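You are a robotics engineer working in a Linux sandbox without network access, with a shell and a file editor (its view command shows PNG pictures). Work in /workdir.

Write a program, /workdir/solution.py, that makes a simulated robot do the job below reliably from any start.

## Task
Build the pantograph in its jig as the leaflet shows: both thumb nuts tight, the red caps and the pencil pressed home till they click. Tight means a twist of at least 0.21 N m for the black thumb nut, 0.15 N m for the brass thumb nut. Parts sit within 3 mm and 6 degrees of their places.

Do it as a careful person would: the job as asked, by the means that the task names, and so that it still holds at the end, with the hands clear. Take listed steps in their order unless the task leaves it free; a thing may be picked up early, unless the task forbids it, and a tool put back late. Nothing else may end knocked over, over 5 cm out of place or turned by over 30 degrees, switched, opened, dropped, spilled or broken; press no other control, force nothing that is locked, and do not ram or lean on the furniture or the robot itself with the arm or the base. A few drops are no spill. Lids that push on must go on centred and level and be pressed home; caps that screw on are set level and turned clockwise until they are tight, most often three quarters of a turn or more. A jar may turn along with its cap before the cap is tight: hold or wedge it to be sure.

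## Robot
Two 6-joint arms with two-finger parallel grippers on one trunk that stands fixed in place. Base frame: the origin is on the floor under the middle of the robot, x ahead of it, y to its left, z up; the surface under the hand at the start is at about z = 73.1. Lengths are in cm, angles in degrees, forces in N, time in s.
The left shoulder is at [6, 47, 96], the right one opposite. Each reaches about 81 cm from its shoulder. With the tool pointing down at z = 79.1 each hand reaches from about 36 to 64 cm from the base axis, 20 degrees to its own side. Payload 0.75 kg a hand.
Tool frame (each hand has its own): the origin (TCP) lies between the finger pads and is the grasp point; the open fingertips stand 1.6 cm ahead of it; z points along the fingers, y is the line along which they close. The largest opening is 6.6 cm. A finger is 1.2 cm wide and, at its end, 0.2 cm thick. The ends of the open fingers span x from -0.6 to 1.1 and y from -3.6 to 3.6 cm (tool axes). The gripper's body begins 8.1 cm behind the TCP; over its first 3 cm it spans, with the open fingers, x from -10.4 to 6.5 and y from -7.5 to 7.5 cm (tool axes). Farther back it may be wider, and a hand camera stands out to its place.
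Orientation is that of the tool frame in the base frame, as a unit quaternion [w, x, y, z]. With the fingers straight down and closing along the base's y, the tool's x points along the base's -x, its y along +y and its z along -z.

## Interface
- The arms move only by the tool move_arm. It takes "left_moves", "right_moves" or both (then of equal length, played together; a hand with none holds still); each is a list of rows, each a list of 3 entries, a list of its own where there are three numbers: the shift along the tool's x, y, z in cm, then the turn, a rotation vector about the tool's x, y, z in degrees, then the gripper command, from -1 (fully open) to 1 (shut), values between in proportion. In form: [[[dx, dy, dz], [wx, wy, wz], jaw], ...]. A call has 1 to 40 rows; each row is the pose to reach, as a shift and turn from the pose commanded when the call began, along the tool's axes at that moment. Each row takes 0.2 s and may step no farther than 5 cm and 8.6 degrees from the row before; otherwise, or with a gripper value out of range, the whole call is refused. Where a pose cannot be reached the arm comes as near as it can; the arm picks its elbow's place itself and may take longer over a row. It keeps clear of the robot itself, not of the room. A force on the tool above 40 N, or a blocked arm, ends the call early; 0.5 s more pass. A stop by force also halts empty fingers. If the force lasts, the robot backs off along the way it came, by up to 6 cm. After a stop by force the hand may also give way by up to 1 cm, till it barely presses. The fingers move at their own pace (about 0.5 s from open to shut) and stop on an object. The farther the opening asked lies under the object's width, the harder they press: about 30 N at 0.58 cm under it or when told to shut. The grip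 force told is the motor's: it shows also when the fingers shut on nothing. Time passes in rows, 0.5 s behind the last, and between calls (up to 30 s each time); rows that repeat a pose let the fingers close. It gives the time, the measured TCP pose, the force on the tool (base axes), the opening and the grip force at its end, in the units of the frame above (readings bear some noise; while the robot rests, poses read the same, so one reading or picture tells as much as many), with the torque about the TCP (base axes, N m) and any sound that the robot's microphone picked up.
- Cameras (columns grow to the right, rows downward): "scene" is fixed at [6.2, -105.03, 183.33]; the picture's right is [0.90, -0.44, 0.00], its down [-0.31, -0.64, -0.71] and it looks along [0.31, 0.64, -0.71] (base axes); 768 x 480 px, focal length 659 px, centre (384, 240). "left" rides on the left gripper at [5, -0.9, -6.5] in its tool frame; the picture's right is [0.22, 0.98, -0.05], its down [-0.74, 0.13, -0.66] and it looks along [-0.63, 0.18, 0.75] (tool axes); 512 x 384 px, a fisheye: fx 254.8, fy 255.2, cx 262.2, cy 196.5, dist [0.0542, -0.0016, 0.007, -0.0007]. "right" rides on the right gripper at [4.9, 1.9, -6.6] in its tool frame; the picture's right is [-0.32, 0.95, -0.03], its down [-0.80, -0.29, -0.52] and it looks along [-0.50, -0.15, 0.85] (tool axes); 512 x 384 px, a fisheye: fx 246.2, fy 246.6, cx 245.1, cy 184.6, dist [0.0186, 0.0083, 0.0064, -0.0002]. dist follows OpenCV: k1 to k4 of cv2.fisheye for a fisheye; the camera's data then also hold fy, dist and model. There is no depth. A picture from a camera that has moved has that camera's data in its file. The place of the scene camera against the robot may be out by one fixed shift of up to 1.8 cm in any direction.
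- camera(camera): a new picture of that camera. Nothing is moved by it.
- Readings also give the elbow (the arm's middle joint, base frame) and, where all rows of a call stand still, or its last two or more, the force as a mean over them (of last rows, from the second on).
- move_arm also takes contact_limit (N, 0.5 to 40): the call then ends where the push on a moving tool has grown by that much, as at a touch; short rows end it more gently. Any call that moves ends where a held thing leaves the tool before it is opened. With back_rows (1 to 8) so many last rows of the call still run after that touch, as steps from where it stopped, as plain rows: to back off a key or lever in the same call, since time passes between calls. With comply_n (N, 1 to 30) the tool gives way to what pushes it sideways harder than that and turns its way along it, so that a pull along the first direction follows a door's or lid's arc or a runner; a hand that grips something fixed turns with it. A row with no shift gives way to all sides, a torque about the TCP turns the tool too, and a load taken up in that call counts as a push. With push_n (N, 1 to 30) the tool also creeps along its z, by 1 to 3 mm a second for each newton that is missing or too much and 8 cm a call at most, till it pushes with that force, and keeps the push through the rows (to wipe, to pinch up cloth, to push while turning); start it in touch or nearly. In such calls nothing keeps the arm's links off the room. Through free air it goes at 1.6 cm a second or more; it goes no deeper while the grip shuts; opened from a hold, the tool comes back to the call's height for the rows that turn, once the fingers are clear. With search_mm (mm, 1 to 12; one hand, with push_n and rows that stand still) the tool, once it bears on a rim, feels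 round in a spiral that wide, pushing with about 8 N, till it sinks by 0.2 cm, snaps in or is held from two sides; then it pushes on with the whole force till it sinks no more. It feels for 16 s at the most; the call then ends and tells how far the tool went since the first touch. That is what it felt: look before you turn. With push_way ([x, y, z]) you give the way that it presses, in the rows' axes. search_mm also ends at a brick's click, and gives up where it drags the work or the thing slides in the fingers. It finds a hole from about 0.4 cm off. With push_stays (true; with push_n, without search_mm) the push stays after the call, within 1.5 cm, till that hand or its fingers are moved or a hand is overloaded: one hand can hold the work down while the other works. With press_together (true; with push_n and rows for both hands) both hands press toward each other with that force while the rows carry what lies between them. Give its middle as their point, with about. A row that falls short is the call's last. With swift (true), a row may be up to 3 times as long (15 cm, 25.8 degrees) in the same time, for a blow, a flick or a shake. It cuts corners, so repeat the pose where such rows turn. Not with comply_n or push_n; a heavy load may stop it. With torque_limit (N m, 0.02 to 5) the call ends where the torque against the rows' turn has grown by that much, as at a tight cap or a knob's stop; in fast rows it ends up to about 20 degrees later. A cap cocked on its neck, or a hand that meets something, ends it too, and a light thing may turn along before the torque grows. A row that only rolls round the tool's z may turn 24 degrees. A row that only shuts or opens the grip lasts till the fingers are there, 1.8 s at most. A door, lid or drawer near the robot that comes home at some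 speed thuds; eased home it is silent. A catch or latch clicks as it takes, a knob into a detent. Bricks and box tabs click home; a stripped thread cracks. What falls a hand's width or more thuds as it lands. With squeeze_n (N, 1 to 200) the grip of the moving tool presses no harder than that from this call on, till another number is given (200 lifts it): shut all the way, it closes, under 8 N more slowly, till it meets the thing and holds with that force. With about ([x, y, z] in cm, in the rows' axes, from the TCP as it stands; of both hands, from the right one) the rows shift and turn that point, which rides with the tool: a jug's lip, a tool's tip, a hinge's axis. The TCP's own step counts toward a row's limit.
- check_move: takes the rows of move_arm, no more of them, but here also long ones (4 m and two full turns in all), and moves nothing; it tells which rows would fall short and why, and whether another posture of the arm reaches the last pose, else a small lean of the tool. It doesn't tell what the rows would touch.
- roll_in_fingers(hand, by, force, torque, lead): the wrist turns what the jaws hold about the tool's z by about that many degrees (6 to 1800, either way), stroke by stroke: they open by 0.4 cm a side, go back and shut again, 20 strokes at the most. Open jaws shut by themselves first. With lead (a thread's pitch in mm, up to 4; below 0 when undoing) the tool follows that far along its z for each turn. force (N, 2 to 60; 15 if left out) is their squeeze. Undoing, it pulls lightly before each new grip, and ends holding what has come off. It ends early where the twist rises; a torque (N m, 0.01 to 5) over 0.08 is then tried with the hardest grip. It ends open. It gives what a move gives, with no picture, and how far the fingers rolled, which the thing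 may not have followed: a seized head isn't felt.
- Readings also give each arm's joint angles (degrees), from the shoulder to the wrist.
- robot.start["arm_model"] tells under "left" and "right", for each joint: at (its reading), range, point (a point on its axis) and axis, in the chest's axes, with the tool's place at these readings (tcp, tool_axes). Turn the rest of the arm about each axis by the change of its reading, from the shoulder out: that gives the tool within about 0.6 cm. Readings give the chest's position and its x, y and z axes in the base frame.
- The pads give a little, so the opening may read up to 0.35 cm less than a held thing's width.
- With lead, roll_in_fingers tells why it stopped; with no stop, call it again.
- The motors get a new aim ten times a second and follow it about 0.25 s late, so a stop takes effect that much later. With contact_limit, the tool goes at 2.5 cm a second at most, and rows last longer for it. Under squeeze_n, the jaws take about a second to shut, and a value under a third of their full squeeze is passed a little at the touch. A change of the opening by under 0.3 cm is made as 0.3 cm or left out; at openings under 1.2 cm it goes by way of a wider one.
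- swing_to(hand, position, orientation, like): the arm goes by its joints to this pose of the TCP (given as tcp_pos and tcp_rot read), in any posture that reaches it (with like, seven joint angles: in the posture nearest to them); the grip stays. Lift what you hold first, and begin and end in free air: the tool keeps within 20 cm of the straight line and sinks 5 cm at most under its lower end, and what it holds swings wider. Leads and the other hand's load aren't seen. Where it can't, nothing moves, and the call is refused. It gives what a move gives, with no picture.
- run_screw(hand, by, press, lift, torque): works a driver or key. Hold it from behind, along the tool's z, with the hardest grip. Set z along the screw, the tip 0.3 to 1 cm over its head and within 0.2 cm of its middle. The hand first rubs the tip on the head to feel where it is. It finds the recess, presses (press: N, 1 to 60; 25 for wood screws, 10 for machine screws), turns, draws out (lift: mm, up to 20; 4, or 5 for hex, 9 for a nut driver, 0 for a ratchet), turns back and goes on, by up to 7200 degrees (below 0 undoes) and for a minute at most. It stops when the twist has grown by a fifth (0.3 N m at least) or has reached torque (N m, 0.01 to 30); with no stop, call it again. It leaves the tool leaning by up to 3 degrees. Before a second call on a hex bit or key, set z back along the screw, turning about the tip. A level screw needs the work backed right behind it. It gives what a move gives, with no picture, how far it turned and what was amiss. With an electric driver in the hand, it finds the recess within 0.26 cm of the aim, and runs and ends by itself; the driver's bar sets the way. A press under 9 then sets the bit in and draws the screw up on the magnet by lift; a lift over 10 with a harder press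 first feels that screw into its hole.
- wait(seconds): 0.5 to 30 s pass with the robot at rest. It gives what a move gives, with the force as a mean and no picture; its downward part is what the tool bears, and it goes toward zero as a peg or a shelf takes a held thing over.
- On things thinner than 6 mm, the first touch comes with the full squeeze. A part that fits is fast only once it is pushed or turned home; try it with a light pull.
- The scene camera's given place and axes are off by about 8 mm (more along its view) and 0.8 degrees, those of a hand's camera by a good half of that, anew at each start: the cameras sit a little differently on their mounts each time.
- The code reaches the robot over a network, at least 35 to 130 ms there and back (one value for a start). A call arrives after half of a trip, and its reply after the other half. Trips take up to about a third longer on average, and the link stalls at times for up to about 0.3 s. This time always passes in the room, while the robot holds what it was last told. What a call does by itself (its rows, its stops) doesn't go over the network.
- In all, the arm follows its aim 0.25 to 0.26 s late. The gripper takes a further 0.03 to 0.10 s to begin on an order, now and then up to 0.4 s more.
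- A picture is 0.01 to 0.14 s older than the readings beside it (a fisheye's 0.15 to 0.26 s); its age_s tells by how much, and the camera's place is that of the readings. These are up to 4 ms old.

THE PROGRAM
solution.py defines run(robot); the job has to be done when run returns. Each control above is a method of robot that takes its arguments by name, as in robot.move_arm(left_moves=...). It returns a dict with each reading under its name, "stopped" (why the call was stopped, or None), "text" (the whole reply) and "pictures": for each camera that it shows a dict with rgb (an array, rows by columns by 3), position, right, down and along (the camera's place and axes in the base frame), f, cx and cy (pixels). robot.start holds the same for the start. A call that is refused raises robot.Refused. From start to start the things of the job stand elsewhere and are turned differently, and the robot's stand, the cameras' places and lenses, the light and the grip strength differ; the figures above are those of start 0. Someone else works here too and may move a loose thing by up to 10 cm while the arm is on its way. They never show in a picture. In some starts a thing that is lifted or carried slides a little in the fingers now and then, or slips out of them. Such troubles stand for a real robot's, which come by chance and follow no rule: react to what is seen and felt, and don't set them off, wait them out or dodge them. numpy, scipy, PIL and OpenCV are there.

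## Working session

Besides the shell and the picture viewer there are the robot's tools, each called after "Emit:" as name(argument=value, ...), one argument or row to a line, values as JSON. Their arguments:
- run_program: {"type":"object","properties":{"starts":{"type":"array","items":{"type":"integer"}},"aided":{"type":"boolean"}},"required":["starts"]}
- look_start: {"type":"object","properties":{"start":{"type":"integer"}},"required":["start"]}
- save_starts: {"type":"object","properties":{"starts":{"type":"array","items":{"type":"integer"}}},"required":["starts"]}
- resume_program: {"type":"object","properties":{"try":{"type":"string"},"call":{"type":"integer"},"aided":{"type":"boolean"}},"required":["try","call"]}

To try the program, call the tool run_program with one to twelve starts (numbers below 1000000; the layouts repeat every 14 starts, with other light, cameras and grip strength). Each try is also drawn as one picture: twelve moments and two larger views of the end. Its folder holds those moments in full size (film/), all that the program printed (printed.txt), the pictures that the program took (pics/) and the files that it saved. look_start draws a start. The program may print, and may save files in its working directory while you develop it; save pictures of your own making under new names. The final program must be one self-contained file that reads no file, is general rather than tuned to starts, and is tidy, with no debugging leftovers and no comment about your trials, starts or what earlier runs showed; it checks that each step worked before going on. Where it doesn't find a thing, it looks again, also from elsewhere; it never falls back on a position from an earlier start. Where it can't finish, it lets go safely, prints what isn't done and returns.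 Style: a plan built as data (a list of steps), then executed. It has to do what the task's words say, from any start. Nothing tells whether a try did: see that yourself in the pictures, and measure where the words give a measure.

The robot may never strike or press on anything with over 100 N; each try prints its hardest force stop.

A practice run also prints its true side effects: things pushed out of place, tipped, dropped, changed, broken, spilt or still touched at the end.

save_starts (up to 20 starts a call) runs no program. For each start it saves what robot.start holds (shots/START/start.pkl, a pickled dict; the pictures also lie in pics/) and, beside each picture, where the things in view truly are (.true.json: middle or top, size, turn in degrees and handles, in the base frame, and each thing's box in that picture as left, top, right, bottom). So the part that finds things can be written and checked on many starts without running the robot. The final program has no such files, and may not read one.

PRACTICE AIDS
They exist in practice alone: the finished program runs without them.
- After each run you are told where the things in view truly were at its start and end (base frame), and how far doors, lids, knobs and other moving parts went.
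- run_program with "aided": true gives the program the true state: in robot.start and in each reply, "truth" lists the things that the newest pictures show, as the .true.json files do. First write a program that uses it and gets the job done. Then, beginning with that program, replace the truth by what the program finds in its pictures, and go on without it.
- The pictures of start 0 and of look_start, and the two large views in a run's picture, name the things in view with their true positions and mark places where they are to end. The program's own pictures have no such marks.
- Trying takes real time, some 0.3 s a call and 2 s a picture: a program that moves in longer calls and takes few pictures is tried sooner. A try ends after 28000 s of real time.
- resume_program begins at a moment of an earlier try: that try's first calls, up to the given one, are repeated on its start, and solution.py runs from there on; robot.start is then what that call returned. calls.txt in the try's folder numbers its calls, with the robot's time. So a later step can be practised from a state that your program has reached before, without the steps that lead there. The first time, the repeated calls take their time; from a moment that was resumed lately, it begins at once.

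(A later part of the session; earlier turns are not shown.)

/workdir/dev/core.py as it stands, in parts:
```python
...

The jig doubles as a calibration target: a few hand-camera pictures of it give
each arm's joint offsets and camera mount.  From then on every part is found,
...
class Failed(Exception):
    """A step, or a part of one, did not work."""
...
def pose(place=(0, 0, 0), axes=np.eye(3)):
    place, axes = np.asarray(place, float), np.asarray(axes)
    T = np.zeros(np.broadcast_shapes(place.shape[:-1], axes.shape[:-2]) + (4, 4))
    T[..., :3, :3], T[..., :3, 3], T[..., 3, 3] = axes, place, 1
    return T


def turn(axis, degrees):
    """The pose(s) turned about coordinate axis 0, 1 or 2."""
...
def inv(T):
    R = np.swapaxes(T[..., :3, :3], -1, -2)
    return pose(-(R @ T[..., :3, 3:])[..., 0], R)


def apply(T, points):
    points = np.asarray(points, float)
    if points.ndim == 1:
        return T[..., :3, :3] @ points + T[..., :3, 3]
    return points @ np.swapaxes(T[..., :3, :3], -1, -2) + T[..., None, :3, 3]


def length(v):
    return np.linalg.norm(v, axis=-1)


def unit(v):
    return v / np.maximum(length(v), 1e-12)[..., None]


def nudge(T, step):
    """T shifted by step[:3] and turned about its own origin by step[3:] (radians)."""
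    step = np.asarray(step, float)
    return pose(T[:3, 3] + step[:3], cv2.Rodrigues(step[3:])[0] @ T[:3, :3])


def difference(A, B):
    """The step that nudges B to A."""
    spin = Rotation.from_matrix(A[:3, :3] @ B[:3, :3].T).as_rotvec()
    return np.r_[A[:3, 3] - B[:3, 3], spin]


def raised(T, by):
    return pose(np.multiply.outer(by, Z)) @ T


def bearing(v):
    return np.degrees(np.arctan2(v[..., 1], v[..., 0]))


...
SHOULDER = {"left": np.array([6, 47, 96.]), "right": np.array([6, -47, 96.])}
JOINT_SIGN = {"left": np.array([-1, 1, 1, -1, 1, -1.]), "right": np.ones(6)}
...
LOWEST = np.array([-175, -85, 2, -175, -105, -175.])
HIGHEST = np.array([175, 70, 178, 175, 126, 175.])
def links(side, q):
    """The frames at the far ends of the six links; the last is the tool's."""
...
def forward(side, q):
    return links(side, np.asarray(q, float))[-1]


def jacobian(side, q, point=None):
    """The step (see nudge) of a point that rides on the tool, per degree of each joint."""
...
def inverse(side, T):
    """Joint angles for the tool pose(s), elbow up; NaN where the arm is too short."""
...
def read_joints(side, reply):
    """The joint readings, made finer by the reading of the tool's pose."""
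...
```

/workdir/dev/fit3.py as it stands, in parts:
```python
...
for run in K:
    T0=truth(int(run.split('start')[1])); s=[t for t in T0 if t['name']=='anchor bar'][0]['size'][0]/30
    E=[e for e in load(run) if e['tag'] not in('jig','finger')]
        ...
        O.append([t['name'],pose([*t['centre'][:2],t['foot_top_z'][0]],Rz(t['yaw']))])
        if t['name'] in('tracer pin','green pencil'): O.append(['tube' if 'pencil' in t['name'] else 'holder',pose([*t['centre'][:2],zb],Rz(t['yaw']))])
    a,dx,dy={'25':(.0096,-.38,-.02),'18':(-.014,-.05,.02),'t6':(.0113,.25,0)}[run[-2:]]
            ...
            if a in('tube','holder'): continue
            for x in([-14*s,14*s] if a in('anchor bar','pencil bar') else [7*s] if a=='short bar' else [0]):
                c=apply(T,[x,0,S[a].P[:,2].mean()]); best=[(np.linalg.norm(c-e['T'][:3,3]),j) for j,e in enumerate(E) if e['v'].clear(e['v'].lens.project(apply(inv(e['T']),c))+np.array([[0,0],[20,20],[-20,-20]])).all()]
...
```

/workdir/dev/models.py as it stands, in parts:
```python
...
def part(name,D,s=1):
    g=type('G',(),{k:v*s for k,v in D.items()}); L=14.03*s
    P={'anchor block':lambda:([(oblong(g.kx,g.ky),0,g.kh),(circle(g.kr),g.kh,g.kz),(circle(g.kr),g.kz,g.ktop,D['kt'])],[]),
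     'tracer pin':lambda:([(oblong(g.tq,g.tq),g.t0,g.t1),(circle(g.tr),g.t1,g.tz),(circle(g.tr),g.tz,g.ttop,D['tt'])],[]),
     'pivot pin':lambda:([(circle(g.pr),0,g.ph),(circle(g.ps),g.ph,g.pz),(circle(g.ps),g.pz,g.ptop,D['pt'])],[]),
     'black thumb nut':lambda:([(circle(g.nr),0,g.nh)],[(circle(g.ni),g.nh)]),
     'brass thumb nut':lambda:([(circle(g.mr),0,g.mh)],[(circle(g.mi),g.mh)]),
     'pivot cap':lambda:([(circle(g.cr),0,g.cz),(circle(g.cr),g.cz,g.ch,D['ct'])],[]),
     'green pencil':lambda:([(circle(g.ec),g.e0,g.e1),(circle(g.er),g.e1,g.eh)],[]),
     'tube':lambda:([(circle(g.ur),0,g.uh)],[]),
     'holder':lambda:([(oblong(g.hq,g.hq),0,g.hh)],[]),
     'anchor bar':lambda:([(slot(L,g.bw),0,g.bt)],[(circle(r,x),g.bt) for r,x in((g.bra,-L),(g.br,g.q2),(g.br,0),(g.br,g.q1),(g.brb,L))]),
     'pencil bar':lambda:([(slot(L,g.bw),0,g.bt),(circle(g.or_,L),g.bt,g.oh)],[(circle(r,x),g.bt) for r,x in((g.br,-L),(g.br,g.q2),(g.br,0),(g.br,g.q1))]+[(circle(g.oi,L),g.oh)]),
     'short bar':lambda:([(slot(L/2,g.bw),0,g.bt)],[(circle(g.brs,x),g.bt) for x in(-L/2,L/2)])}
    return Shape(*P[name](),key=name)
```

```bash
cd /workdir/src; cat > 20_solids.py <<'E'
# ------------------------------------------------------------------ solids

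# Middle and spread of log(R/G), log(B/G) and log(G), taking the table as white.
COLOURS = {
    "table": ((0, 0, -.05), (.04, .04, .25)),
    "plate": ((-.30, -.07, -.8), (.08, .09, .45)),
    "board": ((-.165, .125, -1), (.05, .06, .5)),
    "wood": ((.14, -.2, -1.4), (.11, .1, .55)),
    "pale wood": ((.16, -.31, -.4), (.06, .1, .35)),
    "red wood": ((.43, -.17, -1.1), (.12, .11, .4)),
    "tube": ((.3, -.4, -.95), (.09, .12, .4)),
    "grey": ((-.05, .065, -1), (.05, .055, .45)),
    "steel": ((-.02, .03, -.45), (.06, .06, .5)),
    "white": ((.01, -.015, -.35), (.045, .045, .35)),
    "black": ((-.035, .04, -1.75), (.07, .08, .4)),
    "brass": ((.2, -1, -.6), (.12, .35, .7)),
    "red": ((1.4, .05, -1.6), (.45, .35, .8)),
    "green": ((-.8, -.44, -.75), (.22, .18, .4)),
}
TINTS = np.array(list(COLOURS.values()))


def box(x, y, z):
    """The corners of a box; a single number stands for a span of minus to plus that."""
    spans = [s if np.ndim(s) else (-s, s) for s in (x, y, z)]
    return np.array(list(itertools.product(*spans)), float)


def ring(radius, z, at=(0, 0), sides=20):
    a = (np.arange(sides) + .5) * 2 * np.pi / sides
    radius = radius * 2 / (1 + np.cos(np.pi / sides))
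    return np.c_[at[0] + radius * np.cos(a), at[1] + radius * np.sin(a), np.full(sides, z)]


def lathe(*profile, at=(0, 0), sides=20):
    """The corners of a turned piece with a convex profile of (radius, z) pairs."""
    return np.vstack([ring(radius, z, at, sides) for radius, z in profile])


def oblong(x, y, z):
    return np.array([(x, y, z), (-x, y, z), (-x, -y, z), (x, -y, z)])


class Solid:
    """A union of convex pieces, with points along its edges to match with pictures.

    pieces are (colour, corners); holes are (colour, rim), anticlockwise seen from outside.
    """

    def __init__(self, pieces, holes=(), scale=1.):
        self.planes, self.balls, edges = [], [], []
        names = list(COLOURS)
        for colour, corners in pieces:
            corners = corners * scale
            hull = ConvexHull(corners)
            normals, middle = hull.equations[:, :3], corners.mean(0)
            self.planes.append(np.unique(hull.equations.round(5), axis=0))
            self.balls.append((middle, length(corners - middle).max()))
            for (face, k), other in np.ndenumerate(hull.neighbors):
                if other > face and normals[face] @ normals[other] < .9999:
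                    a, b = corners[np.delete(hull.simplices[face], k)]
                    edges.append((a, b, normals[face], normals[other], names.index(colour), False))
        for colour, rim in holes:
            up = unit(np.cross(rim[1] - rim[0], rim[2] - rim[1]))
            for a, b in zip(rim * scale, np.roll(rim, -1, 0) * scale):
                edges.append((a, b, up, unit(np.cross(up, b - a)), names.index(colour), True))
        a, b, first, second, colour, rim = map(np.array, zip(*edges))
        counts = np.maximum(1, np.round(length(b - a) / .2)).astype(int)
        i = np.repeat(np.arange(len(edges)), counts)
        self.steps = ((b - a) / counts[:, None])[i]
        self.points = a[i] + self.steps * np.concatenate([np.arange(n) + .5 for n in counts])[:, None]
        self.sides, self.tints, self.rim = np.stack([first[i], second[i]]), TINTS[colour[i]], rim[i]
        self.sharp = (first * second).sum(1)[i] < .72
        self.rank = np.arange(len(i)) * .618034 % 1
        self.corners = np.vstack([corners for _, corners in pieces]) * scale
        self.low, self.high = self.corners.min(0), self.corners.max(0)
        cloud = np.vstack([self.corners, self.points])
        self.cloud = cloud[np.unique(np.round(cloud / .45), axis=0, return_index=True)[1]]
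        inner = np.random.default_rng(0).uniform(self.low, self.high, (1500, 3))
        depth = np.array([(inner @ p[:, :3].T + p[:, 3]).max(1) for p in self.planes])
        deep = np.flatnonzero(depth.min(0) < -.12)[:24]
        self.inner = inner[deep]
        self.inner_tints = TINTS[[names.index(pieces[k][0]) for k in depth.argmin(0)[deep]]]

    def facing(self, eye):
        """Which edge points show as an outline or a crease from the eye."""
        first, second = ((eye - self.points) * self.sides).sum(-1) > 0
        return np.flatnonzero(np.where(self.rim, first, (first ^ second) | (first & self.sharp)))

    def hides(self, eye, points, grow=-.01):
        """Whether the solid stands between the eye and each of the points."""
        hidden, rays = np.zeros(len(points), bool), points - eye
        squares = (rays * rays).sum(1)
        for planes, (middle, radius) in zip(self.planes, self.balls):
            nearest = eye + rays * np.clip(rays @ (middle - eye) / squares, 0, 1)[:, None]
            i = np.flatnonzero(~hidden & (length(nearest - middle) < radius + 2 * abs(grow)))
            slope = planes[:, :3] @ rays[i].T + 1e-12
            t = (grow - planes[:, :3] @ eye - planes[:, 3])[:, None] / slope
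            enter = np.where(slope < 0, t, 0).max(0, initial=0)
            hidden[i] = enter < np.where(slope > 0, t, 1).min(0, initial=1)
        return hidden

    def distance(self, points, far=4.):
        """How far the points are outside the solid, up to `far`; never too much."""
        flat = points.reshape(-1, 3)
        gaps, squares = np.full(len(flat), far), np.einsum("ij,ij->i", flat, flat)
        for planes, (middle, radius) in zip(self.planes, self.balls):
            i = np.flatnonzero(squares - 2 * flat @ middle < (radius + far)**2 - middle @ middle)
            gaps[i] = np.minimum(gaps[i], (planes[:, :3] @ flat[i].T + planes[:, 3:]).max(0))
        return gaps.reshape(points.shape[:-1])


# The jig's frame has its origin on the plate under the tracer and x towards the apex.
# Sizes are those of a kit whose long bars measure 30 cm; each kit's scale is measured.
PITCH = 14.03
STATIONS = {"tracer": (0, 0), "anchor": (0, 18.036), "left": (10.748, 9.018),
            "apex": (21.496, 0), "right": (10.748, -9.018), "pencil": (0, -18.036)}
PLATE, BOARD, RAIL, BAR, DECK = .84, .64, 1.45, .615, 1.42


def make_jig(scale):
    outline = [(-3.61, -21.08), (2.11, -21.08), (24.51, -3.12), (24.51, 3.12), (3.1, 22.17),
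               (-3.61, 22.17)]
    frame = np.append(STATIONS["anchor"], 0)
    rest = apply(pose((2.79, -15.68, 0)) @ turn(2, 40), box(.715, 1.335, (0, 2.09)))
    pivots = [STATIONS[name] for name in ("left", "apex", "right")]
    fittings = [box(1.39, 1.39, (0, 1.195)), box(2.335, 2.95, (0, .62)) + frame, rest]
    fittings += [lathe((1.395, 0), (1.395, .845), at=at) for at in pivots]
    rims = [oblong(.78, .78, 1.195), oblong(1.73, 2.36, .62) + frame]
    rims += [ring(.752, .845, at) for at in pivots]
    plate = np.array([(x, y, z) for x, y in outline for z in (-PLATE, 0)])
    return Solid([("plate", plate)] + [("wood", piece) for piece in fittings],
                 [("wood", rim) for rim in rims], scale)


def bar(colour, half, holes):
    ends = [lathe((.985, 0), (.985, BAR), at=(x, 0), sides=18) for x in (-half, half)]
    return [(colour, np.vstack(ends))], [(colour, ring(r, BAR, (x, 0))) for x, r in holes]


def nut(colour, radius, hub, bore):
    return ([(colour, lathe((radius, .48), (radius, 1.56))), (colour, lathe((hub, 0), (hub, .48)))],
            [(colour, ring(bore, 1.56)), (colour, ring(bore, 0)[::-1])])


def make_parts(scale):
    """The parts' solids, each with its origin under its middle as it stands upright."""
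    inner = [(x, .355) for x in (-PITCH / 3, 0, PITCH / 3)]
    plank, holes = bar("pale wood", PITCH, inner + [(-PITCH, .355)])
    shapes = {
        "anchor block": ([("grey", box(2.275, 1.66, (0, 1.4))),
                          ("steel", lathe((.355, 1.4), (.355, 2.92), (.25, 3.04)))], []),
        "tracer pin": ([("brass", box(.725, .725, (.6, 1.4))),
                        ("brass", lathe((.05, 0), (.26, .6))),
                        ("brass", lathe((.265, 1.4), (.265, 3.4), (.17, 3.51)))], []),
        "pivot pin": ([("white", lathe((.72, 0), (.72, 1.36))),
                       ("white", lathe((.3, 1.36), (.3, 3.48), (.15, 3.675)))], []),
        "anchor bar": bar("pale wood", PITCH, inner + [(-PITCH, .45), (PITCH, .355)]),
        "short bar": bar("red wood", PITCH / 2, [(-PITCH / 2, .365), (PITCH / 2, .365)]),
        "pencil bar": (plank + [("brass", lathe((.78, BAR), (.78, 2.07), at=(PITCH, 0)))],
                       holes + [("brass", ring(.415, 2.07, (PITCH, 0)))]),
        "red cap": ([("red", lathe((.82, 0), (.82, 1.28), (.66, 1.46)))], []),
        "brass thumb nut": nut("brass", 1.27, .6, .315),
        "black thumb nut": nut("black", 1.62, .75, .415),
        "pencil": ([("green", lathe((.365, 1.), (.365, 8.77))),
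                    ("green", lathe((.66, 4.1), (.66, 5.55))),
                    ("pale wood", lathe((.04, 0), (.36, 1.)))], []),
        "pencil stand": ([("tube", lathe((.76, 0), (.76, 4.6)))], []),
        "tracer stand": ([("wood", box(1.395, 1.395, (0, 1.17)))], []),
    }
    return {name: Solid(*shape, scale) for name, shape in shapes.items()}


# One finger in the tool's frame, with y counted outwards from its pad.
FINGER = Solid([("black", np.vstack([box((-.13, .8), (0, .2), (1.5, 1.58)),
                                     box((-1.3, 2), (.5, 2.2), (-4.1, -4)),
                                     box((-2.2, 2.05), (.7, 2.6), (-8.1, -6))])),
                ("black", np.vstack([box((1, 2), (.53, 2.5), (-6, -4)),
                                     box((1, 2.7), (.58, 2.55), (-5.5, -4.5))]))])
PALM = Solid([("black", box((-2.5, 2.5), 7.5, (-10, -6.5))),
              ("black", box((-3, 3), 3.5, (-16, -8))),
              ("black", box((2, 6.6), 3.4, (-11, -6.3))),
              ("black", box((-10.4, -2), 2.3, (-15, -9)))])


E
cat > 30_vision.py <<'E'
# ------------------------------------------------------------------ vision

WOBBLE = np.repeat([.04, .0015], 3)      # how far a calibrated camera may be from its reckoned pose
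Edges = namedtuple("Edges", "points normals tints crowded")


class Thing:
    """Something on the table: its solid, where it is believed to be, and how surely."""

    def __init__(self, name, solid, T):
        self.name, self.solid, self.T = name, solid, T
        self.slack = np.zeros((6, 6))    # maps six unit errors to a step (see nudge)
        self.match = 0.                  # the share of its edges that the last pictures showed
        self.seen = 0                    # how many edge points were in view there
        self.built = False

    @property
    def middle(self):
        return apply(self.T, (self.solid.low + self.solid.high) / 2)

    def hides(self, eye, points, grow=-.01):
        back = inv(self.T)
        return self.solid.hides(apply(back, eye), apply(back, points), grow)


def likeness(tint, wanted):
    """From 0 to 1, how well measured tints agree with (middle, spread) pairs."""
    wanted = np.asarray(wanted)
    return 1 / (1 + ((((tint - wanted[..., 0, :]) / wanted[..., 1, :])**2).sum(-1) / 5)**2)


class View:
    """One fisheye picture with the pose of its camera."""

    def __init__(self, picture, T):
        self.focal = np.array([picture["f"], picture["fy"]])
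        self.centre = np.array([picture["cx"], picture["cy"]])
        self.bend = np.append(np.array(picture["dist"])[::-1], 1)
        self.T = self.reckoned = T
        self.slack = WOBBLE
        self.image = cv2.GaussianBlur(np.float32(picture["rgb"]), (0, 0), .7)
        self.size = np.array(self.image.shape[1::-1])
        self.slopes = [cv2.Sobel(self.image, -1, d, 1 - d, scale=1 / 8) for d in (1, 0)]
        self.noise = max(.25, float(np.median(length(self.slopes[0][::3, ::3]))))
        self.grid = np.stack(np.meshgrid(*(np.arange(1.5, n, 4) for n in self.size)), -1)
        self.rays = self.unproject(self.grid).reshape(-1, 3)
        self.free = np.ones(self.image.shape[:2], bool)
        self.cover(self.rays[:, 2] < np.cos(1.05))
        self.tint, self.ridges = None, {}

    def balance(self, white):
        red, green, blue = np.moveaxis(np.log((self.image + 4) / np.float32(white + 4)), -1, 0)
        self.tint = cv2.GaussianBlur(np.dstack([red - green, blue - green, green]), (0, 0), .7)

    def cover(self, rays):
        """Leaves out the pixels round the given ones of self.rays."""
        mask = np.uint8(rays).reshape(self.grid.shape[:2]) * 255
        self.free &= cv2.resize(mask, tuple(self.size)) == 0

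    def project(self, points, T=np.eye(4)):
        """The pixels of points that are given in the frame(s) T."""
        p = apply(inv(self.T) @ T, points)
        radius = np.hypot(p[..., 0], p[..., 1]) + 1e-9
        angle = np.arctan2(radius, p[..., 2])
        spread = angle * np.polyval(self.bend, np.minimum(angle * angle, 2.)) / radius
        return self.centre + self.focal * p[..., :2] * spread[..., None]

    def unproject(self, pixels):
        flat = (pixels - self.centre) / self.focal
        angles = np.linspace(0, 1.4, 200)
        angle = np.interp(length(flat), angles * np.polyval(self.bend, angles**2), angles)[..., None]
        return np.concatenate([unit(flat) * np.sin(angle), np.cos(angle)], -1)

    def on_level(self, z, rays=None):
        """Where rays, in the camera's frame, meet the level z."""
        ways = (self.rays if rays is None else rays) @ self.T[:3, :3].T
        return self.T[:3, 3] + ways * ((z - self.T[2, 3]) / np.minimum(ways[:, 2], -.02))[:, None]

    def index(self, pixels):
        """Rows and columns of the pixels, and whether each shows anything of use."""
        whole = np.rint(pixels).astype(int)
        inside = ((whole >= 3) & (whole < self.size - 3)).all(-1)
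        at = whole[..., 1] * inside, whole[..., 0] * inside
        return at, inside & self.free[at]

    def edges(self, solid, T, others=(), spacing=2.5):
        """The solid's edge points that should show, with their outward normals in the picture."""
        eye = apply(inv(T), self.T[:3, 3])
        i = solid.facing(eye)
        pixels = self.project(solid.points[i], T)
        along = self.project(solid.points[i] + solid.steps[i] / 100, T) - pixels
        keep = self.index(pixels)[1]
        keep[keep] = ~solid.hides(eye, solid.points[i[keep]])
        for other in others:
            keep[keep] = ~other.hides(self.T[:3, 3], apply(T, solid.points[i[keep]]))
        i, pixels, along = i[keep], pixels[keep], along[keep]
        normals = unit(along[:, ::-1] * (1, -1))
        outward = solid.sides[1, i] + solid.sides[0, i] * ~solid.rim[i, None]
        outward = self.project(solid.points[i] + outward / 100, T) - pixels
        normals *= np.where((normals * outward).sum(1) < 0, -1, 1)[:, None]
        a, b = cKDTree(pixels).query_pairs(4.5, output_type="ndarray").T
        gap = np.abs(((pixels[a] - pixels[b]) * normals[a]).sum(1))
        twins = (gap > .7) & (gap < 3.4) & (np.abs((normals[a] * normals[b]).sum(1)) > .96)
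        crowded = np.isin(np.arange(len(i)), np.r_[a[twins], b[twins]])
        keep = solid.rank[i] < 100 * length(along) / spacing
        return Edges(solid.points[i[keep]], normals[keep], solid.tints[i[keep]], crowded[keep])

    def offsets(self, pixels, edges, spread):
        """How far along their normals the picture's edges lie from the pixels, and how surely."""
        steps = np.arange(-int(2.5 * spread) - 4, int(2.5 * spread) + 3)
        lines = np.float32(pixels[:, None] + edges.normals[:, None] * steps[:, None])
        gx, gy, tint = (cv2.remap(m, lines, None, cv2.INTER_LINEAR) for m in self.slopes + [self.tint])
        nx, ny = edges.normals.T[..., None, None]
        slope, askew = length(gx * nx + gy * ny) / self.noise, length(gx * ny - gy * nx) / self.noise
        before, peak, after = slope[:, 2:-2], slope[:, 3:-1], slope[:, 4:]
        found = (peak > before) & (peak >= after) & (peak > 2.2) & (askew[:, 3:-1] < .45 * peak + 1)
        found &= self.index(lines[:, 3:-1])[1]
        offset = steps[3:-1] + found * .5 * (before - after) / np.minimum(before - 2 * peak + after, -1e-6)
        weight = found * peak / (peak + 6) * np.exp(-.5 * (offset / spread)**2)
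        weight *= .1 + .9 * likeness(tint[:, 1:-3], edges.tints[:, None])
        total = weight.sum(1)
        return (weight * offset).sum(1) / (total + 1e-12), total / (total + .06)

    def ridge(self, width):
        """For eight directions, how clearly an edge runs within `width` of each pixel."""
        if width not in self.ridges:
            gx, gy = self.slopes
            xx, xy, yy = (np.einsum("ijk,ijk->ij", a, b) for a, b in ((gx, gx), (gx, gy), (gy, gy)))
            maps = []
            for angle in np.arange(8) * np.pi / 4:
                swing = (xx - yy) / 2 * np.float32(np.cos(angle)) + xy * np.float32(np.sin(angle))
                excess = np.sqrt(np.abs((xx + yy) / 2 + swing)) - np.sqrt(np.abs((xx + yy) / 2 - swing))
                excess = np.maximum(cv2.blur(excess, (3, 3)) / self.noise - .5, 0)
                excess = cv2.dilate(excess / (excess + 4), np.ones((2 * width + 1,) * 2))
                maps.append(cv2.GaussianBlur(excess, (0, 0), .3 + .7 * width))
            self.ridges[width] = np.array(maps)
        return self.ridges[width]


def colour_score(views, solid, poses):
    """For each pose, how far the solid's inside shows its colours."""
    good, count = 0, 4
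    for view in views:
        at, shown = view.index(view.project(solid.inner, poses))
        good = good + (likeness(view.tint[at], solid.inner_tints) * shown).sum(-1)
        count = count + shown.sum(-1)
    return good / count


def edge_score(views, solid, poses, width, others=()):
    """For each of several like poses, how far the solid's edges lie on the pictures' edges."""
    good, count = np.zeros(len(poses)), 6
    for view in views:
        edges = view.edges(solid, poses[0], others)
        some = slice(None, None, len(edges.points) // 50 + 1)
        direction = np.rint(bearing(edges.normals[some]) / 22.5).astype(int) % 8
        at, shown = view.index(view.project(edges.points[some], poses))
        good += np.where(shown, view.ridge(width)[(direction,) + at], .2).sum(-1)
        count += len(direction)
    return good / count


def grope(views, thing, others=()):
    """The pose within the thing's slack that suits the pictures best, to a pixel or two."""
    random, best = np.random.default_rng(1), np.zeros((1, 6))
    for spread, width in ((1.2, 2), (.5, 2), (.25, 0), (.12, 0)):
        tries = np.vstack([best, best[random.integers(len(best), size=600)]
                           + random.normal(size=(600, 6)) * spread])
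        steps = tries @ thing.slack.T
        poses = pose(thing.T[:3, 3] + steps[:, :3],
                     Rotation.from_rotvec(steps[:, 3:]).as_matrix() @ thing.T[:3, :3])
        score = edge_score(views, thing.solid, poses, width, others) - .003 * (tries**2).sum(1)
        best = tries[np.argsort(-score - .4 * colour_score(views, thing.solid, poses))[:12]]
    return nudge(thing.T, thing.slack @ best[0])


def fit(views, loose, fixed, starts=None, spreads=(2, 1.4, 1, .8)):
    """Moves the cameras and the loose things, within their slack, onto the pictures' edges.

    Returns the information matrix of the steps, the loose things' first.
    """
    movers, things = list(loose) + list(views), list(loose) + list(fixed)
    beliefs = [thing.T for thing in loose] + [view.reckoned for view in views]
    firmness = [np.linalg.inv(t.slack @ t.slack.T + np.diag(WOBBLE / 10)**2) for t in loose]
    firmness += [np.diag(view.slack**-2.) for view in views]
    for thing, T in zip(loose, starts or ()):
        thing.T = T
    for round_, spread in enumerate(spreads):
        H, pull = np.zeros((6 * len(movers),) * 2), np.zeros(6 * len(movers))
        for k, (mover, belief, firm) in enumerate(zip(movers, beliefs, firmness)):
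            H[6 * k:6 * k + 6, 6 * k:6 * k + 6] = firm
            pull[6 * k:6 * k + 6] = firm @ difference(belief, mover.T)
        if round_ % 2 == 0:
            shown = {(view, thing): view.edges(thing.solid, thing.T, [t for t in things if t is not thing])
                     for view in views for thing in things if thing in loose or thing.name == "jig"}
        weights = {thing: [] for _, thing in shown}
        for (view, thing), edges in shown.items():
            if not len(edges.points):
                continue
            points = apply(thing.T, edges.points)
            pixels = view.project(points)
            slope = np.stack([((view.project(points + d / 1e3) - pixels) * edges.normals).sum(1)
                              for d in (X, Y, Z)], 1) * 1e3
            offset, weight = view.offsets(pixels, edges, spread)
            weights[thing].extend(weight)
            weight = weight * np.where(edges.crowded, .15, 1) / spread**2
            A = np.zeros((len(points), len(movers), 6))
            for mover, sign in ((view, -1), (thing, 1)):
                if mover in movers:
                    A[:, movers.index(mover)] = sign * np.c_[slope, np.cross(points - mover.T[:3, 3], slope)]
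            A = A.reshape(len(points), -1)
            H += A.T @ (A * weight[:, None])
            pull += A.T @ (weight * offset)
        for mover, step in zip(movers, np.linalg.solve(H, pull).reshape(-1, 6)):
            mover.T = nudge(mover.T, step)
    for thing, weight in weights.items():
        thing.seen, thing.match = len(weight), sum(weight) / (len(weight) + 2)
    return H


def blobs(view, colour):
    """The patches of a colour, largest first, as masks over view.rays."""
    at, shown = view.index(view.grid)
    mask = np.uint8(shown & (likeness(view.tint[at], COLOURS[colour]) > .5))
    _, labels, stats, _ = cv2.connectedComponentsWithStats(mask, connectivity=4)
    return [labels.ravel() == 1 + k for k in np.argsort(-stats[1:, 4]) if stats[1 + k, 4] > 15]


def rough_jig(view, jig, guesses, slack):
    """The jig's pose, to some millimetres, from where the picture is green and where white."""
    patches = blobs(view, "plate")
    if not patches:
        return None
    at, shown = view.index(view.grid)
    bare = shown & (likeness(view.tint[at], COLOURS["table"]) > .3)
    green = patches[0].reshape(bare.shape)
    near = [cv2.dilate(np.uint8(mask), np.ones((5, 5))) > 0 for mask in (bare, green)]
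    sparse = np.arange(bare.size).reshape(bare.shape) % 37 == 0
    inside, outside = (view.rays[(mask & (by | sparse)).ravel()] for mask, by in zip((green, bare), near))
    rays, sign = np.vstack([inside, outside]), np.repeat([1, -1], [len(inside), len(outside)])
    walls = jig.planes[0][np.abs(jig.planes[0][:, 2]) < .5]

    def misfit(step, guess):
        camera = inv(nudge(guess, step * slack)) @ view.T
        ways = rays @ camera[:3, :3].T
        reach = camera[2, 3] / np.maximum(-ways[:, 2], .05)
        beyond = ((camera[:3, 3] + ways * reach[:, None]) @ walls[:, :3].T + walls[:, 3]).max(1)
        return np.r_[np.maximum(0, sign * beyond / reach * 200 + 3), 3 * step]

    fits = [(least_squares(misfit, np.zeros(6), args=(guess,), loss="soft_l1", f_scale=3,
                           max_nfev=40), guess) for guess in guesses]
    best, guess = min(fits, key=lambda pair: pair[0].cost)
    return nudge(guess, best.x * slack)


E
cat > 40_arm.py <<'E'
# -------------------------------------------------------------------- arms

OPEN = 6.6
PARKED = np.array([0, -25, 115, 0, 75, 0.])
DROOP = np.array([0, 0, .3, 0, .12, 0])          # reading less aim, in the middle of the friction
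FRICTION = np.array([.13, 0, .35, .08, .08, .08])


def solve(side, q, T, grip=np.eye(4), locked=False, firm=6.):
    """Joint angles near q that bring `grip`, a frame on the tool, as near as can be to T.

    `firm` is the shift in cm that weighs as much as a radian; `locked` keeps the shoulder still.
    """
    start, q = q, np.array(q, float)
    weight = np.r_[1, 1, 1, np.ones(3) * firm]
    drag = np.array([1, 1e4 if locked else 1, 1, 1, 1, 1]) * .003
    for _ in range(5):
        now = forward(side, q) @ grip
        A = np.vstack([jacobian(side, q, now[:3, 3]) * weight[:, None], np.diag(drag)])
        step = np.linalg.lstsq(A, np.r_[difference(T, now) * weight, (start - q) * drag], rcond=None)[0]
        q += step / max(1, np.abs(step).max() / 15)
    return q


class Arm:
    """One arm.  Joint angles are the true ones, that is, readings plus calibrated offsets."""

    def __init__(self, robot, side):
        self.robot, self.side = robot, side
        self.offsets = np.zeros(6)
        self.base = np.eye(4)            # from the arm's own frame to the common one
        self.sag = {-1: 3.4, 1: .3}      # the shoulder's lag when it lifts and when it lowers
        self.trim = np.zeros(6)
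        self.opening = OPEN
        self.held, self.grip = None, np.eye(4)
        self.note(robot.start)
        self.aim, self.adrift = self.reading, True
        picture = robot.start["pictures"][side]
        axes = Rotation.from_matrix(np.array([picture[k] for k in ("right", "down", "along")]).T)
        self.mount = inv(self.tool) @ pose(picture["position"], axes.as_matrix())
        self.white = None

    def note(self, reply):
        self.reply, self.reading = reply, read_joints(self.side, reply)
        self.width = reply[self.side + "_grip_width"]

    @property
    def q(self):
        return self.reading + self.offsets

    @property
    def tool(self):
        return self.tool_at(self.q)

    def tool_at(self, q):
        return self.base @ forward(self.side, q)

    def joints_for(self, T):
        return inverse(self.side, inv(self.base) @ T)

    def near(self, q, T, **how):
        return solve(self.side, q, inv(self.base) @ T, **how)

    def load(self, q):
        """The weight's moment about the shoulder; about 1 at the jig."""
        frames = links(self.side, q)
        out = [length(frames[k][..., :2, 3] - SHOULDER[self.side][:2]) for k in (1, 3, 5)]
        return np.maximum(.3, (.45 * out[0] + .41 * out[1] + .14 * out[2]) / 43.5)

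    def swing(self, aim):
        """Aims at joint readings outright, which also tells exactly what the command is."""
        T = forward(self.side, aim)
        self.note(self.robot.swing_to(
            hand=self.side, position=T[:3, 3].tolist(),
            orientation=np.roll(Rotation.from_matrix(T[:3, :3]).as_quat(), 1).tolist(),
            like=np.insert(aim * JOINT_SIGN[self.side], 2, 0).tolist()))
        self.aim, self.adrift = aim, False

    def play(self, aims, **options):
        """Sends joint aims as rows; returns False if the robot stopped the call."""
        rows = [self.aim]
        for aim in np.clip(aims, LOWEST, HIGHEST - .05):
            step = difference(forward(self.side, aim), forward(self.side, rows[-1]))
            count = int(max(length(step[:3]) / 4.5, length(step[3:]) / .135)) + 1
            rows.extend(np.linspace(rows[-1], aim, count + 1)[1:])
        for first in range(1, len(rows), 40):
            batch = np.array(rows[first:first + 40])
            steps = inv(forward(self.side, self.aim)) @ forward(self.side, batch)
            spins = Rotation.from_matrix(steps[:, :3, :3]).as_rotvec(degrees=True)
            jaw = float(np.clip(1 - 2 * self.opening / OPEN, -1, 1))
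            moves = [[step[:3, 3].tolist(), spin.tolist(), jaw] for step, spin in zip(steps, spins)]
            self.note(self.robot.move_arm(**{self.side + "_moves": moves}, **options))
            self.aim = batch[-1]
            if self.reply["stopped"] or "measured one" in self.reply["text"]:
                self.aim, self.adrift = self.reading, True
                return False
        return True

    def follow(self, path, rest=0, learn=True, **options):
        """Moves along joint angles, one to a row, aiming past them by the joints' friction."""
        path = np.array([self.q, *path])
        moves = np.diff(path, axis=0)
        ways, way = [], np.zeros(6)
        for move in [moves[0], *moves]:
            way = np.clip(way + move / (.5 * FRICTION + .02), -1, 1)
            ways.append(way)
        ways, load = np.array(ways), self.load(path)
        lag = DROOP - FRICTION * ways
        lag[:, 1] = load * np.interp(ways[:, 1], (-1, 1), (self.sag[-1], self.sag[1]))
        aims = path - self.offsets - lag + self.trim
        if abs(aims[0, 1] - self.aim[1]) < .5 or len(path) == 2:
            aims = aims[1:]
        done = self.play([*aims] + [aims[-1]] * rest, **options)
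        if done and learn and abs(way[1]) == 1 and abs(path[-1, 1] - path[max(0, len(path) - 5), 1]) > 1:
            sag = (self.reading[1] - self.aim[1]) / load[-1]
            self.sag[way[1]] += np.clip(.3 * (sag - self.sag[way[1]]), -.3, .3)
        return done

    def glide(self, q, rest=0):
        self.trim[:] = 0
        return self.follow(between(self.q, q), rest)

    def fingers(self, opening, **options):
        self.opening = opening
        self.play([self.aim] * 2, **options)


def between(a, b):
    """Joint angles from after a up to b, in steps that make an easy pace."""
    span = np.abs(b - a)
    count = int(max(span[:3].max() / 3, span[3:5].max() / 6, span[5] / 7.5)) + 1
    return np.linspace(a, b, count + 1)[1:]


E
cat > 50_cell.py <<'E'
# ------------------------------------------------------------- the work cell

TABLE_GUESS = 73.1
SIGHT = unit(np.array([-.27, 0, 1]))             # clear of the fingers in the hand's picture


def leaning(azimuth, lean, roll):
    """Tool axes: pointing down, then leant outwards along the azimuth."""
    return turn(2, azimuth) @ turn(1, 180 - np.asarray(lean)) @ turn(2, roll)


def within_limits(arm, q):
    with np.errstate(invalid="ignore"):
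        readings = q - arm.offsets
        return ((readings > LOWEST + 3) & (readings < HIGHEST - (3, 0, 3, 3, 3, 3))).all(-1)


class Cell:
    """The two arms and all that is known about the things on the table."""

    def __init__(self, robot):
        self.robot = robot
        self.arms = [Arm(robot, side) for side in SHOULDER]
        self.scale, self.table = 1., TABLE_GUESS
        self.jig = Thing("jig", make_jig(1.), None)
        self.things = []

    def other(self, arm):
        return self.arms[arm is self.arms[0]]

    def picture(self, arm):
        """A view from the arm's camera, with the robot's own parts left out."""
        view = View(self.robot.camera(camera=arm.side)["pictures"][arm.side], arm.tool @ arm.mount)
        eye, far = view.T[:3, 3], apply(view.T, view.rays * 100)
        for each in self.arms:
            for sign in (1, -1):
                back = pose(-Y * each.width / 2, np.diag([1, sign, 1])) @ inv(each.tool)
                view.cover(FINGER.hides(apply(back, eye), apply(back, far), .06))
        view.cover(Thing("palm", PALM, self.other(arm).tool).hides(eye, far, .2))
        if arm.white is None:
            at, shown = view.index(view.grid)
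            colours = view.image[at][shown & (view.on_level(self.table)[:, 0] < 68).reshape(shown.shape)]
            arm.white = np.median(colours[colours[:, 1] > .75 * np.percentile(colours[:, 1], 90)], 0)
        view.balance(arm.white)
        return view

    def facing(self, arm, target, distance, azimuth, lean, roll):
        """Joint angles that show the target from that far; the azimuth counts from the arm's."""
        axes = leaning(bearing(target - SHOULDER[arm.side]) + azimuth, lean, roll)
        eye = arm.mount[:3, 3] + np.multiply.outer(distance, SIGHT)
        return arm.joints_for(pose(target) @ axes @ pose(-eye))

    # ---- calibration

    def park(self, arm):
        arm.glide(PARKED)

    def find_jig(self, arm):
        """Looks for the green plate from high up, and returns its pose as this arm reckons it."""
        middle = (self.jig.solid.low + self.jig.solid.high) / 2 * (.7, 1, 0)
        for y in (0, -18, 18):
            q = self.facing(arm, np.array([50, y, self.table]), 38, 0, 10, 0)
            if not within_limits(arm, q):
                continue
            arm.glide(q, rest=1)
            view = self.picture(arm)
            for patch in blobs(view, "plate")[:1]:
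                spot = np.median(view.on_level(self.table + PLATE)[patch], 0)
                guesses = pose(spot) @ turn(2, np.arange(-60, 61, 30)) @ pose(-middle)
                T = rough_jig(view, self.jig.solid, guesses, np.array([8, 8, 3, .08, .08, .6]))
                if self.sight_jig(view, T) is not None:
                    return view.reckoned @ inv(view.T) @ T
        raise Failed("the jig is not to be seen")

    def sight_jig(self, view, T):
        """Fits the camera to the jig, which stands roughly at T; returns the fit's information."""
        self.jig.T, view.slack = T, np.repeat([2, .08], 3)
        H = fit([view], [], [self.jig], spreads=(4, 3, 2.5, 2, 1.5, 1, .8, .8))
        return H if self.jig.match > .7 and self.jig.seen > 120 else None

    def sight_poses(self, arm, jig, count):
        """Postures, as unlike as can be, that show the jig from well above it."""
        random = np.random.default_rng(2)
        targets = apply(jig, random.uniform((1, -7, 0), (11, 7, 0), (600, 3)))
        q = self.facing(arm, targets, *random.uniform((16, -50, -20, -150), (28, 50, 45, 150), (600, 4)).T)
        q = q[within_limits(arm, q) & (q[:, 4] > 15) & (q[:, 2] > 35) & (q[:, 1] < 62)]
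        tool = inv(jig) @ arm.tool_at(q)
        palm = apply(tool, PALM.corners)
        q = q[(tool[:, 2, 3] > 9) & (palm[..., 2].min(1) > 12) & (palm[..., 0].max(1) < 22)]
        chosen = [q[np.abs(q[:, 5]).argmin()]]
        while len(chosen) < count:
            gaps = length((q[:, None] - chosen) / (8, 15, 25, 25, 25, 70)).min(1)
            chosen.append(q[gaps.argmax()])
        return sorted(chosen, key=lambda angles: angles[5])

    def calibrate(self):
        """Finds the jig, the kit's scale, and each arm's offsets and camera mount."""
        for arm in self.arms:
            arm.swing(PARKED)
        sightings = {}
        for arm in self.arms:
            jig, sightings[arm] = self.find_jig(arm), []
            level = pose(jig[:3, 3]) @ turn(2, bearing(jig[:3, 0]))
            for q in self.sight_poses(arm, raised(level, self.table + PLATE - jig[2, 3]), 10):
                arm.follow([*between(arm.q, q - (0, 6, 0, 0, 0, 0)), q - (0, 3, 0, 0, 0, 0), q], rest=3)
                view = self.picture(arm)
                T = rough_jig(view, self.jig.solid, [level], np.array([3, 3, 3, .08, .08, .1]))
                H = None if T is None else self.sight_jig(view, T)
                if H is not None:
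                    to_jig = np.kron(np.eye(2), T[:3, :3].T)
                    doubt = to_jig @ np.linalg.inv(H) @ to_jig.T + np.diag(WOBBLE / 2)**2
                    sightings[arm].append((arm.reading, inv(T) @ view.T,
                                           np.linalg.cholesky(np.linalg.inv(doubt)).T))
            self.park(arm)
            if len(sightings[arm]) < 6:
                raise Failed(f"the {arm.side} hand's camera does not show the jig well enough")
        self.adjust(sightings, level)

    def adjust(self, sightings, level):
        """Solves for all that makes the reckoned camera poses agree with the sighted ones."""
        mounts = [arm.mount for arm in self.arms]
        per_arm = np.r_[1, .6, .6, 2.5, 2.5, 2.5, .5, .5, .7, [.012] * 3, [.1] * 3, .005, .005, 0]

        def misfit(x):
            self.scale = 1 + .1 * x[4]
            self.jig.T = nudge(level, np.r_[5 * x[:3], 0, 0, .2 * x[3]])
            errors = [x]
            for arm, mount, y in zip(self.arms, mounts, x[5:].reshape(2, -1) * per_arm):
                shoulder = pose(SHOULDER[arm.side])
                arm.offsets, arm.mount = y[:6], nudge(mount, y[6:12])
                arm.base = nudge(shoulder, y[12:]) @ inv(shoulder)
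                readings, sighted, weights = map(np.array, zip(*sightings[arm]))
                reckoned = inv(self.jig.T) @ arm.tool_at(readings + arm.offsets) @ arm.mount
                spin = Rotation.from_matrix((sighted @ inv(reckoned))[:, :3, :3]).as_rotvec()
                gap = np.c_[sighted[:, :3, 3] * self.scale - reckoned[:, :3, 3], spin]
                errors.append((weights @ gap[..., None]).ravel())
            return np.concatenate(errors)

        x = least_squares(misfit, np.zeros(5 + 2 * len(per_arm)), max_nfev=15).x
        result = least_squares(misfit, x, loss="cauchy", f_scale=3, max_nfev=25)
        if np.median(np.abs(misfit(result.x))) > 2:
            raise Failed("the pictures of the jig do not agree with each other")
        self.jig.solid = make_jig(self.scale)
        self.solids = make_parts(self.scale)
        self.table = self.jig.T[2, 3] - PLATE * self.scale


E
cd ../dev; cat > harness.py <<'E'
# ---- development harness (not part of the final program)
import pickle, time, sys, traceback, os
np.set_printoptions(precision=2,suppress=True,linewidth=200)
class Tap:
    """Logs every call and reply."""
    def __init__(s,robot): s._r=robot; s.Refused=robot.Refused; s.start=robot.start; s.log=[('start',{},dict(robot.start))]; s.truth={}
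    def __getstate__(s): return {}
    def __setstate__(s,d): pass
    def __getattr__(s,name):
        if name.startswith('_'): raise AttributeError(name)
        def call(**k):
            try: r=getattr(s._r,name)(**k)
            except s.Refused as e: s.log.append((name,k,str(e))); print('   REFUSED',name,e); raise
            s.log.append((name,k,dict(r)))
            if r.get('truth') is not None: s.truth=r['truth']
            if name!='camera':
                extra=[l for l in r['text'].split('\n') if not l.startswith(('left_','right_','clock','chest')) and 'joints allow' not in l]
                if extra or r['stopped']: print('   [%d] %s:'%(len(s.log)-1,name),r['stopped'],extra)
            return r
        return call
def run(robot):
    tap=Tap(robot); t=time.process_time()
    try: main(tap)
    except Exception: traceback.print_exc(file=sys.stdout)
    finally:
        print('cpu',round(time.process_time()-t),'calls',len(tap.log)-1)
        if not getattr(robot,'replay',False): pickle.dump(tap.log,open('log.pkl','wb'))
E
cat > x7.py <<'E'
def main(robot):
    print(os.getcwd(),os.path.exists('/workdir/dev/core.py'))
    c=Cell(robot)
    sj=c.sight_jig
    def f(v,T):
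        H=sj(v,T); print('sight',round(c.jig.match,2),c.jig.seen,difference(v.T,v.reckoned)); return H
    c.sight_jig=f
    c.calibrate(); del c.sight_jig
    print('scale',c.scale,c.table,c.jig.T[:3,3],bearing(c.jig.T[:3,0]))
    for a in c.arms: print(a.offsets,a.mount[:3,3],a.sag,a.white)
    V=[]
    for a in c.arms:
        b=c.other(a); sg=1 if a.side=='left' else -1
        p=np.array([45,2*sg,c.table+16]); az=bearing(p-SHOULDER[a.side])
        a.glide(a.joints_for(pose(p)@leaning(az,0,0)))
        for ln in(60,80):
            q=c.facing(b,p+[0,0,7],23,0,ln,0); print(q); b.glide(q,2)
            for roll in (np.arange(-160,161,40) if ln==60 else np.arange(140,-161,-40)):
                a.glide(a.joints_for(pose(p)@leaning(az,0,roll)),2); b.note(a.reply); v=c.picture(b)
                V.append(dict(side=a.side,pic=robot.log[-1][2]['pictures'][b.side],T=inv(a.tool)@v.T,w=a.width,mount=a.mount,free=v.free))
        c.park(b); c.park(a)
    pickle.dump(V,open('views.pkl','wb'))
E
cat > mk.sh <<'E'
#!/bin/bash
cd /workdir; cat src/*.py > dev/core.py; cat dev/core.py dev/harness.py "$@" > solution.py; python3 -m py_compile solution.py; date
E
chmod +x mk.sh; ./mk.sh dev/x7.py
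```

```text
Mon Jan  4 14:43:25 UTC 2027
```

Emit:
run_program(
  starts=[25],
  aided=true,
)

```text
start 25: the program ran to its end; ended at 139 s after 50 calls; force stops 0; side effects: none; picture: runs/015_start25/film.png
truly, at the start (base frame, cm): anchor block middle [52.0, -32.8, 74.5], turned -82.0 degrees; tracer pin middle [49.0, -42.7, 74.8], turned 95.0 degrees; pivot pin middle [37.2, -33.4, 74.8], turned 135.0 degrees; pivot pin middle [39.7, -38.0, 74.8], turned -46.0 degrees; pivot pin middle [39.6, -43.3, 74.8], turned 36.0 degrees; anchor bar middle [71.9, 31.9, 74.3], turned 178.0 degrees; pencil bar middle [70.8, 28.1, 75.0], turned 178.0 degrees; short bar middle [65.7, 23.2, 74.3], turned -8.0 degrees; short bar middle [64.5, 18.9, 74.3], turned -15.0 degrees; black thumb nut middle [54.9, -38.8, 73.8], turned -80.0 degrees; brass thumb nut middle [48.3, -38.5, 73.8], turned 26.0 degrees; pivot cap middle [41.4, -33.6, 73.8], turned -92.0 degrees; pivot cap middle [43.3, -39.3, 73.8], turned 64.0 degrees; pivot cap middle [43.1, -44.1, 73.8], turned -60.0 degrees; green pencil middle [55.3, -42.1, 77.7], turned -175.0 degrees; parts board middle [46.5, -37.0, 75.0], turned -85.0 degrees
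truly, at the end (base frame, cm): anchor block middle [52.0, -32.8, 74.5], turned -82.0 degrees; tracer pin middle [49.0, -42.7, 74.8], turned 95.0 degrees; pivot pin middle [37.2, -33.4, 74.8], turned 135.0 degrees; pivot pin middle [39.7, -38.0, 74.8], turned -46.0 degrees; pivot pin middle [39.6, -43.3, 74.8], turned 36.0 degrees; anchor bar middle [71.9, 31.9, 74.3], turned 178.0 degrees; pencil bar middle [70.8, 28.1, 75.0], turned 178.0 degrees; short bar middle [65.7, 23.2, 74.3], turned -8.0 degrees; short bar middle [64.5, 18.9, 74.3], turned -15.0 degrees; black thumb nut middle [54.9, -38.8, 73.8], turned -80.0 degrees; brass thumb nut middle [48.3, -38.5, 73.8], turned 26.0 degrees; pivot cap middle [41.4, -33.6, 73.8], turned -92.0 degrees; pivot cap middle [43.3, -39.3, 73.8], turned 64.0 degrees; pivot cap middle [43.1, -44.1, 73.8], turned -60.0 degrees; green pencil middle [55.3, -42.1, 77.7], turned -175.0 degrees; parts board middle [46.5, -37.0, 75.0], turned -85.0 degrees
/workdir/runs/015_start25 True
sight 0.85 625 [ 0.36 -1.14  1.29  0.03  0.02  0.01]
sight 0.85 831 [-0.08 -0.   -0.06 -0.   -0.01  0.  ]
sight 0.83 498 [ 0.43 -0.06  0.24  0.01  0.01 -0.  ]
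sight 0.87 628 [ 0.22 -0.29  0.09  0.01  0.01  0.  ]
sight 0.83 913 [-0.6  -0.95  0.35  0.02 -0.    0.01]
sight 0.86 559 [-0.52 -0.65  0.21  0.02 -0.    0.01]
sight 0.86 605 [-0.02 -0.24  0.13  0.01  0.    0.  ]
sight 0.85 864 [-0.15 -0.52  0.4   0.02 -0.    0.01]
sight 0.78 560 [ 0.31 -0.47  1.05  0.03  0.02 -0.  ]
sight 0.82 729 [ 0.76 -0.69  0.73  0.03  0.02 -0.  ]
sight 0.88 373 [ 0.88 -0.84  1.14  0.05  0.03 -0.  ]
sight 0.85 634 [ 0.2   1.04  0.36 -0.02  0.01 -0.01]
sight 0.87 969 [-0.1   0.24 -0.14 -0.   -0.    0.  ]
sight 0.66 730 [-1.54 -1.22 -0.1   0.01 -0.04 -0.02]
sight 0.87 548 [-0.16  0.01 -0.07 -0.   -0.01 -0.  ]
sight 0.83 592 [-0.18  0.05  0.13 -0.01 -0.   -0.01]
sight 0.83 656 [-0.16 -0.03 -0.12  0.   -0.01 -0.  ]
sight 0.86 542 [-0.27  0.15  0.09 -0.01 -0.01 -0.  ]
sight 0.85 711 [-0.25  0.92  0.53 -0.02  0.01 -0.01]
sight 0.81 738 [-1.23  1.89  0.64 -0.03  0.   -0.03]
sight 0.75 569 [ 0.75  0.03 -0.01  0.    0.03 -0.  ]
sight 0.88 487 [-0.14  0.45 -0.02 -0.01 -0.01  0.  ]
scale 0.9376341653095412 72.6323081486664 [45.56 -4.73 73.42] -4.849105563391288
[ 1.25  0.03  0.41 -1.32  2.59 -0.95] [ 4.86 -1.83 -7.37] {-1: np.float64(3.6999999999999997), 1: np.float64(0.2975017317331297)} [188.04 190.34 189.16]
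[ 0.96  0.07 -0.2  -1.   -0.01 -1.93] [ 5.33  0.92 -6.94] {-1: np.float64(3.6975077273667556), 1: np.float64(0.2699312185403708)} [172.2  187.43 176.39]
Traceback (most recent call last):
  File "solution.py", line 899, in run
    try: main(tap)
         ~~~~^^^^^
  File "solution.py", line 918, in main
    a.glide(a.joints_for(pose(p)@leaning(az,0,0)))
    ~~~~~~~^^^^^^^^^^^^^^^^^^^^^^^^^^^^^^^^^^^^^^^
  File "solution.py", line 716, in glide
    return self.follow(between(self.q, q), rest)
                       ~~~~~~~^^^^^^^^^^^
  File "solution.py", line 726, in between
    count = int(max(span[:3].max() / 3, span[3:5].max() / 6, span[5] / 7.5)) + 1
            ~~~^^^^^^^^^^^^^^^^^^^^^^^^^^^^^^^^^^^^^^^^^^^^^^^^^^^^^^^^^^^^^
ValueError: cannot convert float NaN to integer
cpu 2 calls 50
```

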